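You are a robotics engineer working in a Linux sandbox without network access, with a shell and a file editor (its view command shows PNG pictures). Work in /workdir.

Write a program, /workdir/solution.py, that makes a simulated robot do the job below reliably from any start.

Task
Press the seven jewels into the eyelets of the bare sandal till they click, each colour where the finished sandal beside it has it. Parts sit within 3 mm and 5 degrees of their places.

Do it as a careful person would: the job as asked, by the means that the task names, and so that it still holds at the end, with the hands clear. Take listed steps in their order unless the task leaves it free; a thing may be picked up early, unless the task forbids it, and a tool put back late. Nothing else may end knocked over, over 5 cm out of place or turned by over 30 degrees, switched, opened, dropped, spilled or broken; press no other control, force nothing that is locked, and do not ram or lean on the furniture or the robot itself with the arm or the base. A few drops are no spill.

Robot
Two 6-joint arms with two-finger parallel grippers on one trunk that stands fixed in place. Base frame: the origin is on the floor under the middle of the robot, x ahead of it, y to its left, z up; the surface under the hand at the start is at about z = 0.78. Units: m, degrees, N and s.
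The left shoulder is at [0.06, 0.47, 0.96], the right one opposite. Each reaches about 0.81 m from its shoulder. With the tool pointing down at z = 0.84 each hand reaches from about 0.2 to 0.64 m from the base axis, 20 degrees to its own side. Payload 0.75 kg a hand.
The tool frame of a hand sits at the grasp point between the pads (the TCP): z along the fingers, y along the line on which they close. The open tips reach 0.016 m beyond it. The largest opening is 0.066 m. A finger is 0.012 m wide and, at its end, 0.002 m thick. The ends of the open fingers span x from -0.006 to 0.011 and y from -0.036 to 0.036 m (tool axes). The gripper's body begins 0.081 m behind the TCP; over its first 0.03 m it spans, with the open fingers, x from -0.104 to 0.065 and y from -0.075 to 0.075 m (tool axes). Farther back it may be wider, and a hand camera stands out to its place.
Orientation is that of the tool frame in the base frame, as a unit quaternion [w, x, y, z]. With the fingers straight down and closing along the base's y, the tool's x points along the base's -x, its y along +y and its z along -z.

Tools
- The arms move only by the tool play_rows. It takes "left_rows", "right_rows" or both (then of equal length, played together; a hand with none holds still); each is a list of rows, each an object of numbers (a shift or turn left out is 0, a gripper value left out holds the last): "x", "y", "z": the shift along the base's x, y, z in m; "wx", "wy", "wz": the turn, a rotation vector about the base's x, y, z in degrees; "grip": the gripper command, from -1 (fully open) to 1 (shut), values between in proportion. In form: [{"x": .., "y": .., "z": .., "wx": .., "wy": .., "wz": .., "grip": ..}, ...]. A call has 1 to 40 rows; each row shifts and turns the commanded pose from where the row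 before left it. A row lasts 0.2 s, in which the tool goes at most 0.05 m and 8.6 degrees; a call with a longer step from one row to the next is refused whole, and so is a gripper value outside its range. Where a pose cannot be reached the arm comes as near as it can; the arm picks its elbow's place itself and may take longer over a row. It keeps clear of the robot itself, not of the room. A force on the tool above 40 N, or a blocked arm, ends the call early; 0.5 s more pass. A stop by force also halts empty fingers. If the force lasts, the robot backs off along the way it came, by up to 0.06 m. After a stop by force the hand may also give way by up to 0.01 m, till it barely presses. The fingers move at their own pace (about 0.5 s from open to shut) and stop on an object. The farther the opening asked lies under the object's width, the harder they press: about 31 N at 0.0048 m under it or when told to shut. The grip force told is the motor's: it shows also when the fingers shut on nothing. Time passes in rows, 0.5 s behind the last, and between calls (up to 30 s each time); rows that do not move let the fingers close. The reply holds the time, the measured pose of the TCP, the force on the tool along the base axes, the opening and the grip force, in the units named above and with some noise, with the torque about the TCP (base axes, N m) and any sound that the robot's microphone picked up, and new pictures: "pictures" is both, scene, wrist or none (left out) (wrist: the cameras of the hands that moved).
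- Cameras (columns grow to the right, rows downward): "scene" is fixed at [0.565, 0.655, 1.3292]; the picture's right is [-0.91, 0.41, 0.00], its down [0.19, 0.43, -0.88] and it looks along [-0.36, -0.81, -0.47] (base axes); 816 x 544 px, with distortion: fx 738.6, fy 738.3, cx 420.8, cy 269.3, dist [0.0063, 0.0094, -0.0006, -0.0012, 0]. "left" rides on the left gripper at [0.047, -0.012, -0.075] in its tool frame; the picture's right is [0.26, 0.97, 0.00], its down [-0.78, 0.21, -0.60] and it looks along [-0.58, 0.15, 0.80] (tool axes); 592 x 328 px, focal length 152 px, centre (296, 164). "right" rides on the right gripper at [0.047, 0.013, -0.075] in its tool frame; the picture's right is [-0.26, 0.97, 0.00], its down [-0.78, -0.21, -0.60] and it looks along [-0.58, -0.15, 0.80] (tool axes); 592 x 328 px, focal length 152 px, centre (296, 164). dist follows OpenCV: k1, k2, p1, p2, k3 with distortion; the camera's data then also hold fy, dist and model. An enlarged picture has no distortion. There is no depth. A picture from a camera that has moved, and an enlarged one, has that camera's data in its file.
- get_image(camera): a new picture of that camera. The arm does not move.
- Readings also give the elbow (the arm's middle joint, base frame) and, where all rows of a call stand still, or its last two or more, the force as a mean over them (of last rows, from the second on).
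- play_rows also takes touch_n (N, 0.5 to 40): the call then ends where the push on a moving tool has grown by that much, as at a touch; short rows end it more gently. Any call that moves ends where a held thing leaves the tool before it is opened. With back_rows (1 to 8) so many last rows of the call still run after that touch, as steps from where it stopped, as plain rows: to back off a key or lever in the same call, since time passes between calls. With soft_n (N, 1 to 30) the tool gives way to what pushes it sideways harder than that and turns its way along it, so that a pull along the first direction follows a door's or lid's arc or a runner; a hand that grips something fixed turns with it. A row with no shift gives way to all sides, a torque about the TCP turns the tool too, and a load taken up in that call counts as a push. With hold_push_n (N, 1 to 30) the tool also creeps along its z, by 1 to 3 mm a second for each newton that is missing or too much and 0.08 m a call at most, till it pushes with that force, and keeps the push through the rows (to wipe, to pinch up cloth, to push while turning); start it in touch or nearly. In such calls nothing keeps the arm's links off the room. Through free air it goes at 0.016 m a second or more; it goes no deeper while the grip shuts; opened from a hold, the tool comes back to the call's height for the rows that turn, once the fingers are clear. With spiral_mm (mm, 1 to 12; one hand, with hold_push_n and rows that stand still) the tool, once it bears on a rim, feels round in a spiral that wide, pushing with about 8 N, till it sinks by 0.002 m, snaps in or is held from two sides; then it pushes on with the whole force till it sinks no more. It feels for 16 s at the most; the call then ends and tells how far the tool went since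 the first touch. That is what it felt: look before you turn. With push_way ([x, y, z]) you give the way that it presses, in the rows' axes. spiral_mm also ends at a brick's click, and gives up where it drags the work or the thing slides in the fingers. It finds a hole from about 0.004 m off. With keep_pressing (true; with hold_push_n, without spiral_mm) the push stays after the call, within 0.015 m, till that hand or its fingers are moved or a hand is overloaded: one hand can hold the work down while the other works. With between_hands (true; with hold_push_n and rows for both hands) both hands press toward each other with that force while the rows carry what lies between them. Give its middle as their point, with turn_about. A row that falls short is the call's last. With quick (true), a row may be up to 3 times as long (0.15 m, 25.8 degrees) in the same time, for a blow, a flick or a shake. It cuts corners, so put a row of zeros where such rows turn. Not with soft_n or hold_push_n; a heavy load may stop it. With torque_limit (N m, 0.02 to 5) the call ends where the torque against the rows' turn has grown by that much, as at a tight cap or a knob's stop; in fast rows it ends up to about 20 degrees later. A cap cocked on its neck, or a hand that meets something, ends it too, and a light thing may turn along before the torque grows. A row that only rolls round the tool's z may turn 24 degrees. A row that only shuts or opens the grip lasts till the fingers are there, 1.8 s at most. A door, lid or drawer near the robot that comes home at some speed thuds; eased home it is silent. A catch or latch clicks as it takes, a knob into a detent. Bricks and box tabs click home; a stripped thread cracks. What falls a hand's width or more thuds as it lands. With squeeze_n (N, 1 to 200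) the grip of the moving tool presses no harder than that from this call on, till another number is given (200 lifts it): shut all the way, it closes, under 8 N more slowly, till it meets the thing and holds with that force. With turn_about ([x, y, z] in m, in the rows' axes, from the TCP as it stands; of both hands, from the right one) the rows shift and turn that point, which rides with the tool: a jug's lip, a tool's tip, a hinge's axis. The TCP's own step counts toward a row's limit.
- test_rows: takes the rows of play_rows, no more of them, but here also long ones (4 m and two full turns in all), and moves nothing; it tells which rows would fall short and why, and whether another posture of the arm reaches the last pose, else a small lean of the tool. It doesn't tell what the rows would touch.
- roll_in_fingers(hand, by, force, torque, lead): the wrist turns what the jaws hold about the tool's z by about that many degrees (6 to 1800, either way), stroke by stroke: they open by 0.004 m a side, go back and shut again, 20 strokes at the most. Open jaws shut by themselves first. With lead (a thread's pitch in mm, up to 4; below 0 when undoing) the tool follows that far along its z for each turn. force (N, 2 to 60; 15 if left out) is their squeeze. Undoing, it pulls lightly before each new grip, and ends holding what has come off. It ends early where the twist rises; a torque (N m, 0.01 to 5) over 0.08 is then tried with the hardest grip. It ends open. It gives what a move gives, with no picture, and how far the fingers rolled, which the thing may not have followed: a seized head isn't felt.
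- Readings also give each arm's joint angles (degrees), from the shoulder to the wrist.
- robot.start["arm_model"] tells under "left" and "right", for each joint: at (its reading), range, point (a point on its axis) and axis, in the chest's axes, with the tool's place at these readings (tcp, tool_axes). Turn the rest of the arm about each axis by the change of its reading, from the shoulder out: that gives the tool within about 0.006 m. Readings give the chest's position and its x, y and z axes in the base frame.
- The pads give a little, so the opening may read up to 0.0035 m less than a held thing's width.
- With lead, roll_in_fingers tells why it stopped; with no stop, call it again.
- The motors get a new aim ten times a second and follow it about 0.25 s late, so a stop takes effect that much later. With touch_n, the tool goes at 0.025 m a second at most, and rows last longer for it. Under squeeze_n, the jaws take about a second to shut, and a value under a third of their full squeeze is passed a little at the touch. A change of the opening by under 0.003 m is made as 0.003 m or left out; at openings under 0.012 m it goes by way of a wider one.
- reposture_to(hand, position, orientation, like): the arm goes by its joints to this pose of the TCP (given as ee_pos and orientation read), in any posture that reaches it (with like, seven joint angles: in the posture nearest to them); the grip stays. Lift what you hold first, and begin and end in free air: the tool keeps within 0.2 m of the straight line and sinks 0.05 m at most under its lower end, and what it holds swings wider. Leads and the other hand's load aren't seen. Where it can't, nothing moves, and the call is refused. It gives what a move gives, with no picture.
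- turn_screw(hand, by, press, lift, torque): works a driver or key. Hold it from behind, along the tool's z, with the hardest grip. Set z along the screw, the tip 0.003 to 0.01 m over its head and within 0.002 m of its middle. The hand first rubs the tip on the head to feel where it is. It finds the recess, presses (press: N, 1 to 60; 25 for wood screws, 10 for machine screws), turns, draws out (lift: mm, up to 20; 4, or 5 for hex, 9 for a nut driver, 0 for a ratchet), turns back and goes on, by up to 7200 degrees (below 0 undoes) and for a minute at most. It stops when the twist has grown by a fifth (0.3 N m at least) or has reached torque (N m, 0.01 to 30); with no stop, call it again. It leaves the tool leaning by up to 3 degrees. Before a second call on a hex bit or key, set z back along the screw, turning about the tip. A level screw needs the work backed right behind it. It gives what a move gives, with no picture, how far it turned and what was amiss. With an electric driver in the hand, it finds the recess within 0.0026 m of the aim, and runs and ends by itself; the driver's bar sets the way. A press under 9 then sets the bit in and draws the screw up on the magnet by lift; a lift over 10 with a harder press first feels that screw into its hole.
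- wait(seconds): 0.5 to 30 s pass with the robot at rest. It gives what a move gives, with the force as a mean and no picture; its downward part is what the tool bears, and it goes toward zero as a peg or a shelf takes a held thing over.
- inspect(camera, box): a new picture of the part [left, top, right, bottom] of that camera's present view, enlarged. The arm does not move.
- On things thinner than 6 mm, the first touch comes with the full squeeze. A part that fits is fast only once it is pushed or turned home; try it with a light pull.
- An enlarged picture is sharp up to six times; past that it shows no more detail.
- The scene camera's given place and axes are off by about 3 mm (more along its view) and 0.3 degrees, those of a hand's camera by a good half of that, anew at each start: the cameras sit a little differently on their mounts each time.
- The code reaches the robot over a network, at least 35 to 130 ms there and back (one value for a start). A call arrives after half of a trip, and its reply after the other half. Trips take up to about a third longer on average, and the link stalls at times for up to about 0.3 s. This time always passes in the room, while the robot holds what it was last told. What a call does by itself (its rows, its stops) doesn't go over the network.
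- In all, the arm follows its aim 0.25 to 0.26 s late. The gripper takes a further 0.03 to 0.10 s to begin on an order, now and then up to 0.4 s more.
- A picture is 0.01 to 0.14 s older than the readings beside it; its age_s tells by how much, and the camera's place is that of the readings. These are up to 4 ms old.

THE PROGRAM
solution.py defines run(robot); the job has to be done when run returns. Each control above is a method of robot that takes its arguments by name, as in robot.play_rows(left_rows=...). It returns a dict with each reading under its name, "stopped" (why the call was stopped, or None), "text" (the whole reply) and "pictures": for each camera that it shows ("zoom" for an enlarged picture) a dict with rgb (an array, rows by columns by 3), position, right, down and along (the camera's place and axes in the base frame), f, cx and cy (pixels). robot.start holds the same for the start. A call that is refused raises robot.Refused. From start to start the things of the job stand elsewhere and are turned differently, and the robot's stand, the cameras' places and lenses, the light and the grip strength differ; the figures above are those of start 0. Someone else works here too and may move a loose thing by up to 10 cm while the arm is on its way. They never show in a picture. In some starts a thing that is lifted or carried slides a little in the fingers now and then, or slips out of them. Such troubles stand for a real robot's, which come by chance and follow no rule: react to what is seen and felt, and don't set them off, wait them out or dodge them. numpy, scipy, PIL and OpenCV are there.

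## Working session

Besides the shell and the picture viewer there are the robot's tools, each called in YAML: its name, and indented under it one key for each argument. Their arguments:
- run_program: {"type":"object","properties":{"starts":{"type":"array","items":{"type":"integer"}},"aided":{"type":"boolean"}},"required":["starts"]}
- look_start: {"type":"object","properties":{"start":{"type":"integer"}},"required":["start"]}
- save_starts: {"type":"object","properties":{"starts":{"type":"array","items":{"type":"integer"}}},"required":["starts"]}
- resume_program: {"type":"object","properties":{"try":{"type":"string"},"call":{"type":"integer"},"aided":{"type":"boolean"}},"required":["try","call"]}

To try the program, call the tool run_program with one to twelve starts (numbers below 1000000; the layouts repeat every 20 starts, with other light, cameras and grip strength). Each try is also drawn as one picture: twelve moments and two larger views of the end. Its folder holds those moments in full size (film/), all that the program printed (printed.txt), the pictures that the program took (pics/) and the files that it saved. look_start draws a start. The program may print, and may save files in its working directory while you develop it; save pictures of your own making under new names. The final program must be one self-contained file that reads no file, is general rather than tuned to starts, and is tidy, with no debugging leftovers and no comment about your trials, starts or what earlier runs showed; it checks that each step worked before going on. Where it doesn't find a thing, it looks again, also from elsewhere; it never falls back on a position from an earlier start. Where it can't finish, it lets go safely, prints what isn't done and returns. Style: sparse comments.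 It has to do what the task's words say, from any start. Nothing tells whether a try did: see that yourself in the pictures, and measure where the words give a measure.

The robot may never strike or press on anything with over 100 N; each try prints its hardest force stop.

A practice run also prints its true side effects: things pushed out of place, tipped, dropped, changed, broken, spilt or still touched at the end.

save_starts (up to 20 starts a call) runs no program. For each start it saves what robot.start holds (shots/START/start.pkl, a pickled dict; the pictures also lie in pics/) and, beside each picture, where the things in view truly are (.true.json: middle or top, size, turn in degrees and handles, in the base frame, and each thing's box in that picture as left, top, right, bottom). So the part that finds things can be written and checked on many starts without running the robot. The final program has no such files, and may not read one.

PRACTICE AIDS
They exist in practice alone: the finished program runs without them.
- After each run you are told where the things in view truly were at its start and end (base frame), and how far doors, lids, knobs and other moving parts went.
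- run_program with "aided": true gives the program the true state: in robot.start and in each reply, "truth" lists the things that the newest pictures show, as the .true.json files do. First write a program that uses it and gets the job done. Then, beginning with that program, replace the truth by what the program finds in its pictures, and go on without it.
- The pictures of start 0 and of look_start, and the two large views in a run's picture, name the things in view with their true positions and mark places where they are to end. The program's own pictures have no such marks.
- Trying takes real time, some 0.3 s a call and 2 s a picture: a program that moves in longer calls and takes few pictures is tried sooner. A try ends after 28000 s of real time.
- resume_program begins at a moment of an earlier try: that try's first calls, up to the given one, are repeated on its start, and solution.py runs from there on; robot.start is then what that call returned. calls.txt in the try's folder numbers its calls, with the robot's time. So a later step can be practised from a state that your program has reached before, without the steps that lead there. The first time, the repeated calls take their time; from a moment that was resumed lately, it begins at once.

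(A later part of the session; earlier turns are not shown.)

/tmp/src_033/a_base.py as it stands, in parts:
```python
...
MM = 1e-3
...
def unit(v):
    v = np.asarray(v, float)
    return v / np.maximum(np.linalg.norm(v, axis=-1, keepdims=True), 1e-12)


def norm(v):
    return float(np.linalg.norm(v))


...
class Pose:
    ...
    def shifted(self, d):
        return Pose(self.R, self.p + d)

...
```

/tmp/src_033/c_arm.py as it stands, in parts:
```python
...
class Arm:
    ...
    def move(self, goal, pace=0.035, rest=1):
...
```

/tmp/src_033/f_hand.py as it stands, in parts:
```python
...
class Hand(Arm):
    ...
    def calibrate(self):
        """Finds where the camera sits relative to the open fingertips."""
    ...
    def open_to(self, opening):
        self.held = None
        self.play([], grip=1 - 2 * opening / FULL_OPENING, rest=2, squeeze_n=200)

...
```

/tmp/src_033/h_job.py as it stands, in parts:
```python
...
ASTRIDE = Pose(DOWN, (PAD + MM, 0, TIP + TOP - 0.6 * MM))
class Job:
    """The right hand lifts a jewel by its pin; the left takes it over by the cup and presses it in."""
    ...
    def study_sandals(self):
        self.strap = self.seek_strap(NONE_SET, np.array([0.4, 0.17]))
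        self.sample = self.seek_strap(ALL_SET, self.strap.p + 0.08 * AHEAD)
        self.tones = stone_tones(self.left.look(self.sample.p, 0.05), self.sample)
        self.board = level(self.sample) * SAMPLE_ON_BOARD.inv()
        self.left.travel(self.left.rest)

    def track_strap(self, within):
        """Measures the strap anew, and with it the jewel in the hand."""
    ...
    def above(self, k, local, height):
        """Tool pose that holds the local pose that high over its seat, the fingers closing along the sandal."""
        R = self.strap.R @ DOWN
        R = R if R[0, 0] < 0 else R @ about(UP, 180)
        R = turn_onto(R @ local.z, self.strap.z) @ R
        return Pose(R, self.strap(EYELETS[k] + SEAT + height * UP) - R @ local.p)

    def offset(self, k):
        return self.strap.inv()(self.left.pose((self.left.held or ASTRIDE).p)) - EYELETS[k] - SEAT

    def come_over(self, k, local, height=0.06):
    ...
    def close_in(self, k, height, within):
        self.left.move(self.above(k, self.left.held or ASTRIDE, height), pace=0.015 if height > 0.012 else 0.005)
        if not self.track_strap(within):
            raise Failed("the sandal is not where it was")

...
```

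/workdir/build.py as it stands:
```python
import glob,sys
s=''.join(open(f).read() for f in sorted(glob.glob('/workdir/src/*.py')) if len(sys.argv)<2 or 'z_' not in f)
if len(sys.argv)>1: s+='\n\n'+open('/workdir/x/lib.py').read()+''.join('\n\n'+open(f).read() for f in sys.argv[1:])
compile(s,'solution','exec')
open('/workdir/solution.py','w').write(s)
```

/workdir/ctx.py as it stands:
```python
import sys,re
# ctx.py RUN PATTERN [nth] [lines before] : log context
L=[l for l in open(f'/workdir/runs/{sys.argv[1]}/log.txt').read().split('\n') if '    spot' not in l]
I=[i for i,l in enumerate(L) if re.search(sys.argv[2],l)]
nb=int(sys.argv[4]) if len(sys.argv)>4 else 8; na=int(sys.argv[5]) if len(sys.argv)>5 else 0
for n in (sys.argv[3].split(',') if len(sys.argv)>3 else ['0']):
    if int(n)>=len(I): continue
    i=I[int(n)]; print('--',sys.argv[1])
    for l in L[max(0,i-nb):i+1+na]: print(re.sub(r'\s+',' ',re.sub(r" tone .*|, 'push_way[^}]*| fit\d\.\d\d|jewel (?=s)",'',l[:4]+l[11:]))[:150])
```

```bash
cd /workdir; python3 ctx.py 033_start310 "pop" 0 22 25 | cut -c1-150; python3 ctx.py 033_start312 "FAILED something" 0 16 1 | cut -c1-170;  python3 ctx.py 033_start312 "FAILED the fingers do" 0 22 1 | cut -c1-170
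```

```text
-- 033_start310
 306 eyelet [6, 5] [1.65 1. 1. 1.05 1.05 0.08 0.05]
 308 n119 strap s0.87 [376.1 166.9 852.3] [ 0.2 0.63 -0.13] xxoooox
 308 lean left [1.1 0.38 0. ]
 309 n120 s0.81 at [390.3 132.5 921.7] tilt 2 local [ 5. 0.3 13.1] [-0.01 -0. -1. ]
 311 n121 strap s0.83 [377.1 166.3 852.1] [-0.39 -0.28 -0.04] xxoooox
 311 support 0.83
 311 offset h25 [-1.2 1.5 25. ] F [ 0.3 -1. 4.3] held [ 5.4 0.3 11.7]
 313 n122 strap s0.83 [377.1 166.2 852. ] [-0.25 -0.43 0. ] xxoooox
 313 support 0.83
 313 offset h11 [ 0.5 0.5 11.9] F [ 0.8 -1. 4.3] held [ 5.5 0.3 11.7]
 315 n123 strap s0.84 [377. 166.2 852. ] [-0.14 -0.35 -0.03] xxoooox
 315 support 0.84
 315 offset h11 [-0.9 1.2 9.1] F [ 1.7 -1.4 2.1] held [ 5.5 0.1 11.7]
 317 n124 strap s0.82 [377.2 166.1 852.3] [-0.11 -0.39 0.02] xxoooox
 317 support 0.82
 317 offset h11 [-0. 0. 10.8] F [-7.5 7.8 -0.4] held [ 5.5 0.1 11.7]
 319 n125 strap s0.86 [376.9 166.2 852.1] [-0.01 -0.4 0.09] xxoooox
 319 support 0.86
 319 offset h0 [-0. 0.3 0.8] F [ 0.7 -0.8 4.3] held [ 5.4 0.1 11.6]
 320 left grip None {} w 14.8 F [ 1.12 -0.52 12.9 ] [397.1 135.8 870. ]
 321 !! play_rows {'heard': 'snap'}
 321 left grip None {} w 14.8 F [ 3.1 -2.81 19.06] [395.6 136.7 864.3]
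 322 !! play_rows {'heard': 'pop'}
 324 REVIEW
 328 n126 strap s0.84 [375. 169.1 852.5] [-0.88 0.46 0.01] xxoooxx
 328 lean left [2.07 0.61 0. ]
 329 bare xxoooxx
 329 seat fit 0.67 tilt 0 [-0. 0.1 -3.4]
 329 seat fit 0.84 tilt 3 [-1.2 -0.4 5.5]
 329 seat fit 0.18 tilt 4 [0.1 0.9 0.4]
 329 seat fit 0.39 tilt 5 [0.9 1.2 0.3]
 329 seat fit 0.40 tilt 9 [ 0.9 1.4 -0.1]
 329 seat fit 0.78 tilt 14 [0.9 0.1 1.8]
 329 seat fit 0.89 tilt 3 [-0. 0.4 2.3]
 329 tones [[230, 57, 70], [254, 248, 238], [158, 119, 57], [146, 114, 64], [142, 104, 66], [70, 110, 217], [113, 144, 224]]
 329 eyelet [0] [0.15 0.85 0.86 1.64 1.69 1.6 1.64]
 329 eyelet [2, 1] [0.77 0. 0. 0.8 0.85 0.95 0.99]
 329 eyelet [6, 5] [1.72 1.08 1.07 1.1 1.09 0.14 0.1 ]
 329 eyelet [6, 5] [1.62 0.98 0.98 1.07 1.07 0.04 0.01]
 329 filled xxoooxx
 329 PRESS_WITH_TIPS
 332 n127 strap s0.85 [375.3 169.7 853.3] [ 0.17 -0.55 0.22] xxoooxx
 332 lean left [1.56 0.88 0. ]
 334 n128 strap s0.85 [374.6 168.6 852.9] [ 0.08 -0.33 0.22] xxoooxx
 334 support 0.85
 334 offset h15 [ 0.7 1.3 16. ] F [ 0.4 -0.3 4.1] held None
 336 n129 strap s0.82 [374.5 168.9 852.7] [ 0.42 -0.36 0.33] xxoooxx
 336 support 0.82
-- 033_start312
 319 lean right [ 4.22 -0.02 0. ]
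 319 n120 survey [418.2 -81. 795. ]
 319 PICK right
 322 n121 s0.78 at [397.9 3.9 790.9] tilt 90 local [-29.8 9. 114.7] [-0.76 -0.65 -0.01]
 323 n122 board s0.86 [427.5 111.4 792.1] [0.12 0.38 5.1 ]
 323 plan cost 25 tight 0 walls [(18, 4)]
 324 take right pin 102 skew -0 open 15 tilt 15 want [17.5 0.1 13.4] q [ 61. 52. 58. -15. 63. -71.]
 327 n123 s0.81 at [399. 3.9 798.3] tilt 90 local [25.6 -4.6 45. ] [0.98 0.01 0.21]
 329 n124 s0.82 at [398.8 3.2 799.1] tilt 92 local [20. 0.2 33.2] [ 0.97 -0.01 0.24]
 331 n125 s0.81 at [398.2 2.3 799.8] tilt 90 local [18.2 -0.5 17.3] [ 0.98 -0.01 0.19]
 333 n126 s0.80 at [398. 2.4 799.9] tilt 90 local [14.5 0.1 14.9] [0.98 0.02 0.21]
 333 misfit 1.41 
 335 n127 s0.80 at [398.1 2.4 800.2] tilt 90 local [15. 1.1 14.7] [0.98 0.01 0.22]
 335 misfit 1.22 
 337 n128 s0.80 at [398.3 2.2 799.6] tilt 90 local [14.9 1.1 14.7] [0.98 0. 0.2 ]
 337 misfit 1.40 blocked
 337 FAILED something is in the fingers' way
 337 BACK_OFF
-- 033_start312
 342 lean right [ 4.08 -0.09 0. ]
 342 n130 survey [422.3 -74.7 795. ]
 342 PICK right
 345 n131 s0.83 at [468. -1.3 793.8] tilt 92 local [-28.4 4.8 111.1] [ 0.23 -0.95 -0.22]
 346 n132 board s0.90 [426.9 105.4 791.3] [-0.09 -0.13 5.22]
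 346 plan cost 114 tight 0 walls [(12, 4)]
 347 take right cup -72 skew -0 open 22 tilt 20 want [ 0.5 0. 11.1] q [ 46. 53. 56. 12. 54. 145.]
 350 n133 s0.82 at [463.9 -5.2 793. ] tilt 92 local [ 5.2 -4.9 49.3] [-0.96 -0.02 -0.28]
 352 n134 s0.79 at [463.9 -5.1 794.3] tilt 90 local [ 3.7 -1.2 29.8] [-0.94 0.01 -0.35]
 354 n135 s0.84 at [465. -5.6 794.2] tilt 90 local [ 1.3 -0.2 17.8] [-0.95 0.01 -0.31]
 356 n136 s0.81 at [465.2 -5.9 794.3] tilt 90 local [-2.3 -1.7 11.9] [-0.95 -0. -0.31]
 356 misfit 1.89 
 358 n137 s0.81 at [465.3 -5.9 794.7] tilt 90 local [-2.6 -1.6 11. ] [-0.95 -0. -0.31]
 358 misfit 2.27 
 360 n138 s0.82 at [465.2 -5.8 794.5] tilt 90 local [-2.2 -0.9 11.1] [-0.95 -0. -0.31]
 360 misfit 1.97 
 362 n139 s0.82 at [465.1 -5.8 794.5] tilt 90 local [-2.2 -0.9 11.1] [-0.95 -0. -0.31]
 362 misfit 1.99 
 364 n140 s0.83 at [464.9 -5.9 794.6] tilt 90 local [-2. -0.6 11.1] [-0.95 -0.01 -0.31]
 364 misfit 1.82 
 366 n141 s0.83 at [465. -6.3 795. ] tilt 90 local [-1.8 -0.4 11.1] [-0.95 -0.01 -0.31]
 366 misfit 1.69 
 366 FAILED the fingers do not get round the jewel
 366 BACK_OFF
```

```bash
cd /workdir; cat > hv.py <<'E'
import glob,re,sys,numpy as np
np.set_printoptions(precision=2,suppress=True,linewidth=200)
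def vec(s): return np.array(list(map(float,s.split())))
A=[];B=[]
for d in sorted(sum([glob.glob('runs/%s_start*/log.txt'%r) for r in sys.argv[1:]],[])):
    L=[l for l in open(d) if 'offset h' in l or 'strap s' in l]; prev=None;n=0
    for l in L:
        v=[vec(x) for x in re.findall(r'\[([^\]]*)\]',l)]
        if 'strap s' in l: u=v[0][:2]-[60,470]; u/=np.linalg.norm(u); t=np.array([-u[1],u[0]]); continue
        if 'None' in l: continue
        h=int(re.search(r'offset h(\d+)',l)[1]); cur=(v[0][:2]@u,v[0][:2]@t,v[0][2],v[1][:2]@u,v[1][2])
        if h==0: A.append(prev+cur+(n,))
        elif h==25: n=0
        else:
            n+=1
            if n==1: B.append(prev+cur)
        prev=cur
A=np.array(A);B=np.array(B)
bad=(A[:,7]>4.8)|(np.hypot(A[:,5],A[:,6])>2.5)
for name,m in (('down',A[:,4]>3),('in',(A[:,4]<=3)&(A[:,3]<-4)),('out',(A[:,4]<=3)&(A[:,3]>6)),('up',(A[:,4]<=3)&(A[:,3]<=6)&(A[:,3]>=-4))):
    print(name,m.sum(),'bad',bad[m].sum(),'hover rad',A[m,0].mean().round(2),'end rad %.2f±%.2f tan %.2f±%.2f z %.1f'%(A[m,5].mean(),A[m,5].std(),A[m,6].mean(),A[m,6].std(),np.median(A[m,7])))
print('hovers',np.bincount(A[:,-1].astype(int)))
print('h25: mean',B[:,:3].mean(0),'sd',B[:,:3].std(0),'first h11: mean',B[:,5:8].mean(0),'sd',B[:,5:8].std(0),'corr',np.corrcoef(B[:,0],B[:,5])[0,1],np.corrcoef(B[:,1],B[:,6])[0,1])
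E
python3 hv.py 027 029 033
```

```text
down 76 bad 0 hover rad -0.11 end rad 0.19±0.41 tan -0.07±0.54 z 1.6
in 39 bad 5 hover rad -0.06 end rad 0.65±0.97 tan -0.12±0.46 z 2.4
out 82 bad 2 hover rad -0.01 end rad 0.16±0.49 tan -0.17±0.54 z 2.5
up 68 bad 7 hover rad -0.04 end rad 0.34±0.77 tan -0.18±0.50 z 2.7
hovers [ 0 79 57 58 34 16 12  2  3  4]
h25: mean [-0.88  0.02 24.54] sd [1.04 0.93 1.15] first h11: mean [-0.42 -0.1  10.89] sd [0.75 0.81 0.94] corr -0.03387521893327399 -0.28663616333388287
```

```bash
cd /workdir; cat > x/e16.py <<'E'
def run(robot):
    job=Job(robot); h=job.left
    for hand in (job.left,job.right): hand.calibrate()
    job.study_sandals(); h.open_to(0.015); out=[]
    def hover(k,height,aim,pace):
        h.move(job.above(k,ASTRIDE,height).shifted(job.strap.R@aim),pace=pace); job.track_strap(0.005); return job.offset(k)
    for k in range(7):
        for mode in 'ABC':
            job.come_over(k,ASTRIDE,0.06); job.close_in(k,0.03,0.008)
            aim=np.zeros(3); offs=[]
            for n,leeway in enumerate(np.arange(0.6,1.5,0.1)):
                o=hover(k,0.016,aim,0.005); offs.append(o)
                if norm(o[:2])<leeway*MM: break
                if mode=='C' and n: aim-=0.7*o*[1,1,0]
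                if mode!='A': h.move(job.above(k,ASTRIDE,0.016+0.012).shifted(job.strap.R@aim),pace=0.015)
            e=hover(k,0.009,np.zeros(3),0.005)
            u=unit((job.strap.p-h.chain.shoulder)[:2]); M=np.array([u,[-u[1],u[0]]])
            out.append((mode,k,[M@o[:2]*1e3 for o in offs],M@e[:2]*1e3))
    pickle.dump(out,open('hov.pkl','wb'))
E
python3 build.py x/e16.py
```

```text
(no output)
```

run_program:
  starts: [310,312,309,304]

```text
start 310: the program ran to its end; ended at 340 s after 321 calls; force stops 0; side effects: none; picture: runs/034_start310/film.png
truly, at the start (base frame, m): red jewel middle [0.418, -0.215, 0.788], turned 48.0 degrees; white jewel middle [0.366, -0.062, 0.802], turned 109.0 degrees; white jewel middle [0.457, -0.167, 0.8], turned 103.0 degrees; green jewel middle [0.36, -0.137, 0.807], turned -90.0 degrees; green jewel middle [0.579, -0.093, 0.79], turned -69.0 degrees; blue jewel middle [0.425, -0.063, 0.8], turned 92.0 degrees; blue jewel middle [0.461, -0.059, 0.8], turned 86.0 degrees; bare sandal middle [0.378, 0.12, 0.822], turned 90.0 degrees; sandal board middle [0.44, 0.05, 0.792], turned -90.0 degrees; finished sandal middle [0.502, 0.12, 0.829], turned 90.0 degrees; middle bench drawer middle [0.456, 0.07, 0.662], slid to 0.0 (shut 0.0, open 0.33); olive duster middle [0.656, 0.184, 0.793], its own corners [[0.718, 0.246, 0.781], [0.599, 0.225, 0.782], [0.599, 0.155, 0.782], [0.72, 0.149, 0.782]], 36% lying open
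truly, at the end (base frame, m): red jewel middle [0.418, -0.215, 0.788], turned 48.0 degrees; white jewel middle [0.366, -0.062, 0.802], turned 109.0 degrees; white jewel middle [0.457, -0.167, 0.8], turned 103.0 degrees; green jewel middle [0.36, -0.137, 0.807], turned -90.0 degrees; green jewel middle [0.579, -0.093, 0.79], turned -69.0 degrees; blue jewel middle [0.425, -0.063, 0.8], turned 92.0 degrees; blue jewel middle [0.461, -0.059, 0.8], turned 86.0 degrees; bare sandal middle [0.378, 0.12, 0.822], turned 90.0 degrees; finished sandal middle [0.502, 0.12, 0.829], turned 90.0 degrees; sandal board middle [0.44, 0.05, 0.792], turned -90.0 degrees; middle bench drawer middle [0.456, 0.07, 0.662], slid to 0.0 (shut 0.0, open 0.33); olive duster middle [0.656, 0.184, 0.793], its own corners [[0.718, 0.246, 0.781], [0.599, 0.225, 0.782], [0.599, 0.155, 0.782], [0.72, 0.149, 0.782]], 36% lying open; right bench drawer middle [0.456, -0.437, 0.662], slid to 0.0 (shut 0.0, open 0.33); school shoe middle [0.671, 0.325, 0.815], turned 4.0 degrees; tie of the olive duster middle [0.755, 0.18, 0.782]; school shoe middle [0.669, 0.435, 0.815], turned 4.0 degrees
truly, parts that move: middle bench drawer slides from 0 (shut) to 330 (open) mm: 0 at the start, 0 to 0 on the way, 0 at the end; left bench drawer slides from 0 (shut) to 330 (open) mm: 0 at the start, 0 to 0 on the way, 0 at the end; right bench drawer slides from 0 (shut) to 330 (open) mm: 0 at the start, 0 to 0 on the way, 0 at the end

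start 312: the program ran to its end; ended at 359 s after 315 calls; force stops 0; side effects: none; picture: runs/034_start312/film.png
truly, at the start (base frame, m): red jewel middle [0.418, -0.123, 0.8], turned 123.0 degrees; white jewel middle [0.395, -0.003, 0.8], turned 44.0 degrees; white jewel middle [0.457, -0.13, 0.8], turned 154.0 degrees; green jewel middle [0.41, -0.196, 0.788], turned -42.0 degrees; green jewel middle [0.468, -0.009, 0.8], turned -21.0 degrees; blue jewel middle [0.345, -0.002, 0.8], turned 72.0 degrees; blue jewel middle [0.44, -0.043, 0.807], turned -90.0 degrees; bare sandal middle [0.378, 0.17, 0.822], turned 90.0 degrees; sandal board middle [0.44, 0.1, 0.792], turned -90.0 degrees; finished sandal middle [0.502, 0.17, 0.829], turned 90.0 degrees; middle bench drawer middle [0.456, 0.12, 0.662], slid to 0.0 (shut 0.0, open 0.33)
truly, at the end (base frame, m): red jewel middle [0.418, -0.123, 0.8], turned 123.0 degrees; white jewel middle [0.395, -0.003, 0.8], turned 44.0 degrees; white jewel middle [0.457, -0.13, 0.8], turned 154.0 degrees; green jewel middle [0.41, -0.196, 0.788], turned -42.0 degrees; green jewel middle [0.468, -0.009, 0.8], turned -21.0 degrees; blue jewel middle [0.345, -0.002, 0.8], turned 72.0 degrees; blue jewel middle [0.44, -0.043, 0.807], turned -90.0 degrees; bare sandal middle [0.378, 0.17, 0.822], turned 90.0 degrees; finished sandal middle [0.502, 0.17, 0.829], turned 90.0 degrees; sandal board middle [0.44, 0.1, 0.792], turned -90.0 degrees; middle bench drawer middle [0.456, 0.12, 0.662], slid to 0.0 (shut 0.0, open 0.33); olive duster middle [0.656, 0.234, 0.793], its own corners [[0.718, 0.296, 0.781], [0.599, 0.275, 0.782], [0.599, 0.204, 0.782], [0.72, 0.198, 0.782]], 36% lying open;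 right bench drawer middle [0.456, -0.387, 0.662], slid to 0.0 (shut 0.0, open 0.33); school shoe middle [0.671, 0.375, 0.815], turned 4.0 degrees; school shoe middle [0.669, 0.485, 0.815], turned 4.0 degrees
truly, parts that move: middle bench drawer slides from 0 (shut) to 330 (open) mm: 0 at the start, 0 to 0 on the way, 0 at the end; right bench drawer slides from 0 (shut) to 330 (open) mm: 0 at the start, 0 to 0 on the way, 0 at the end; right small cupboard door turns from 0 (shut) to 112 (open) degrees: 0 at the start, 0 to 0 on the way, 0 at the end

start 309: the program ran to its end; ended at 388 s after 350 calls; force stops 0; side effects: none; picture: runs/034_start309/film.png
truly, at the start (base frame, m): red jewel middle [0.327, -0.321, 0.788], turned 65.0 degrees; white jewel middle [0.367, -0.149, 0.8], turned 145.0 degrees; white jewel middle [0.44, -0.3, 0.788], turned -178.0 degrees; green jewel middle [0.371, -0.299, 0.788], turned -107.0 degrees; green jewel middle [0.489, -0.26, 0.8], turned 178.0 degrees; blue jewel middle [0.35, -0.237, 0.807], turned -23.0 degrees; blue jewel middle [0.39, -0.193, 0.807], turned -90.0 degrees; bare sandal middle [0.328, 0.02, 0.822], turned 90.0 degrees; sandal board middle [0.39, -0.05, 0.792], turned -90.0 degrees; finished sandal middle [0.452, 0.02, 0.829], turned 90.0 degrees; middle bench drawer middle [0.406, -0.03, 0.662], slid to 0.0 (shut 0.0, open 0.33); olive duster middle [0.606, 0.084, 0.793], its own corners [[0.668, 0.146, 0.781], [0.549, 0.125, 0.782], [0.549, 0.055, 0.782], [0.67, 0.049, 0.782]], 36% lying open
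truly, at the end (base frame, m): red jewel middle [0.327, -0.321, 0.788], turned 65.0 degrees; white jewel middle [0.367, -0.149, 0.8], turned 145.0 degrees; white jewel middle [0.44, -0.3, 0.788], turned -178.0 degrees; green jewel middle [0.371, -0.299, 0.788], turned -107.0 degrees; green jewel middle [0.489, -0.26, 0.8], turned 178.0 degrees; blue jewel middle [0.35, -0.237, 0.807], turned -23.0 degrees; blue jewel middle [0.39, -0.193, 0.807], turned -90.0 degrees; bare sandal middle [0.328, 0.02, 0.822], turned 90.0 degrees; finished sandal middle [0.452, 0.02, 0.829], turned 90.0 degrees; sandal board middle [0.39, -0.05, 0.792], turned -90.0 degrees; middle bench drawer middle [0.406, -0.03, 0.662], slid to 0.0 (shut 0.0, open 0.33); olive duster middle [0.606, 0.084, 0.793], its own corners [[0.668, 0.146, 0.781], [0.549, 0.125, 0.782], [0.549, 0.055, 0.782], [0.67, 0.049, 0.782]], 36% lying open; school shoe middle [0.621, 0.225, 0.815], turned 4.0 degrees; tie of the olive duster middle [0.705, 0.08, 0.782]; school shoe middle [0.619, 0.335, 0.815], turned 4.0 degrees
truly, parts that move: middle bench drawer slides from 0 (shut) to 330 (open) mm: 0 at the start, 0 to 0 on the way, 0 at the end; left bench drawer slides from 0 (shut) to 330 (open) mm: 0 at the start, 0 to 0 on the way, 0 at the end

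start 304: the program ran to its end; ended at 338 s after 309 calls; force stops 0; side effects: none; picture: runs/034_start304/film.png
truly, at the start (base frame, m): red jewel middle [0.415, -0.157, 0.788], turned -40.0 degrees; white jewel middle [0.358, 0.008, 0.8], turned 75.0 degrees; white jewel middle [0.455, -0.126, 0.802], turned -86.0 degrees; green jewel middle [0.366, -0.141, 0.788], turned 2.0 degrees; green jewel middle [0.502, 0.0, 0.8], turned 73.0 degrees; blue jewel middle [0.4, -0.043, 0.807], turned -90.0 degrees; blue jewel middle [0.404, 0.003, 0.8], turned 67.0 degrees; bare sandal middle [0.378, 0.17, 0.822], turned 90.0 degrees; sandal board middle [0.44, 0.1, 0.792], turned -90.0 degrees; finished sandal middle [0.502, 0.17, 0.829], turned 90.0 degrees; middle bench drawer middle [0.456, 0.12, 0.662], slid to 0.0 (shut 0.0, open 0.33); olive duster middle [0.656, 0.234, 0.793], its own corners [[0.718, 0.296, 0.781], [0.599, 0.275, 0.782], [0.599, 0.205, 0.782], [0.72, 0.199, 0.782]], 36% lying open
truly, at the end (base frame, m): red jewel middle [0.415, -0.157, 0.788], turned -40.0 degrees; white jewel middle [0.358, 0.008, 0.8], turned 75.0 degrees; white jewel middle [0.455, -0.126, 0.802], turned -86.0 degrees; green jewel middle [0.366, -0.141, 0.788], turned 2.0 degrees; green jewel middle [0.502, 0.0, 0.8], turned 73.0 degrees; blue jewel middle [0.4, -0.043, 0.807], turned -90.0 degrees; blue jewel middle [0.404, 0.003, 0.8], turned 67.0 degrees; bare sandal middle [0.378, 0.17, 0.822], turned 90.0 degrees; finished sandal middle [0.502, 0.17, 0.829], turned 90.0 degrees; sandal board middle [0.44, 0.1, 0.792], turned -90.0 degrees; middle bench drawer middle [0.456, 0.12, 0.662], slid to 0.0 (shut 0.0, open 0.33); olive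 duster middle [0.656, 0.234, 0.793], its own corners [[0.718, 0.296, 0.781], [0.599, 0.275, 0.782], [0.599, 0.205, 0.782], [0.72, 0.199, 0.782]], 36% lying open; right bench drawer middle [0.456, -0.387, 0.662], slid to 0.0 (shut 0.0, open 0.33); school shoe middle [0.671, 0.375, 0.815], turned 4.0 degrees; school shoe middle [0.669, 0.485, 0.815], turned 4.0 degrees
truly, parts that move: middle bench drawer slides from 0 (shut) to 330 (open) mm: 0 at the start, 0 to 0 on the way, 0 at the end; right bench drawer slides from 0 (shut) to 330 (open) mm: 0 at the start, 0 to 0 on the way, 0 at the end; left bench drawer slides from 0 (shut) to 330 (open) mm: 0 at the start, 0 to 0 on the way, 0 at the end
```

```bash
cd /workdir; cat > hv2.py <<'E'
import pickle,glob,sys,numpy as np
np.set_printoptions(precision=2,suppress=True,linewidth=200)
R=[(d[-11:-8],)+r for d in sorted(glob.glob('runs/%s*/hov.pkl'%sys.argv[1])) for r in pickle.load(open(d,'rb'))]
for m in sorted({r[1] for r in R}):
    X=[r for r in R if r[1]==m]; E=np.array([r[4] for r in X]); later=np.array([o for r in X for o in r[3][1:]]+[[0,0]])
    print(m,len(X),'tries %.1f'%np.mean([len(r[3]) for r in X]),'max',max(len(r[3]) for r in X),'later hovers',later.mean(0),later.std(0),'end',E.mean(0),E.std(0),'rms %.2f'%np.sqrt((E**2).sum(1).mean()),'worst',np.sort(np.linalg.norm(E,axis=1))[-5:])
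E
python3 hv2.py $(ls runs | tail -1 | cut -c1-3)
```

```text
A 28 tries 3.3 max 8 later hovers [0.22 0.16] [1.04 0.79] end [0.22 0.08] [0.97 0.61] rms 1.17 worst [1.53 1.53 1.62 1.72 3.2 ]
B 28 tries 2.7 max 5 later hovers [-0.3  -0.12] [0.95 0.6 ] end [-0.44 -0.05] [0.93 0.53] rms 1.16 worst [1.71 1.73 2.01 2.49 2.67]
C 28 tries 3.2 max 8 later hovers [-0.13 -0.01] [1.21 1.02] end [-0.47  0.19] [0.82 0.68] rms 1.18 worst [1.71 1.86 1.87 2.22 2.43]
```

```bash
cd /workdir && ls && diff -r src /tmp/src_033 && echo same; python3 build.py && wc -l solution.py && awk 'length>120' solution.py | wc -l; cat build.py
```

```text
a1.py
a2.py
a3.py
a4.py
a5.py
a6.py
build.py
ctx.py
dev.py
ds.py
e1.py
e2.py
e3.py
e4.py
ed.py
eo.py
exlib.py
fv.py
hv.py
hv2.py
j1.py
j2.py
j3.py
j4.py
je.py
jv.py
jx.py
kin.py
lg.py
ly.py
mont.py
mv.py
of.py
p1.py
p2.py
pics
pr.py
pt.py
r1.py
r2.py
runs
rx.py
s1.py
se.py
shots
sm.py
solution.py
sp.py
src
start0
sv.py
t.py
t2.py
t3.py
t4.py
t5.py
t6.py
t7.py
t8.py
tn.py
v
x
same
1700 solution.py
0
import glob,sys
s=''.join(open(f).read() for f in sorted(glob.glob('/workdir/src/*.py')) if len(sys.argv)<2 or 'z_' not in f)
if len(sys.argv)>1: s+='\n\n'+open('/workdir/x/lib.py').read()+''.join('\n\n'+open(f).read() for f in sys.argv[1:])
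compile(s,'solution','exec')
open('/workdir/solution.py','w').write(s)
```

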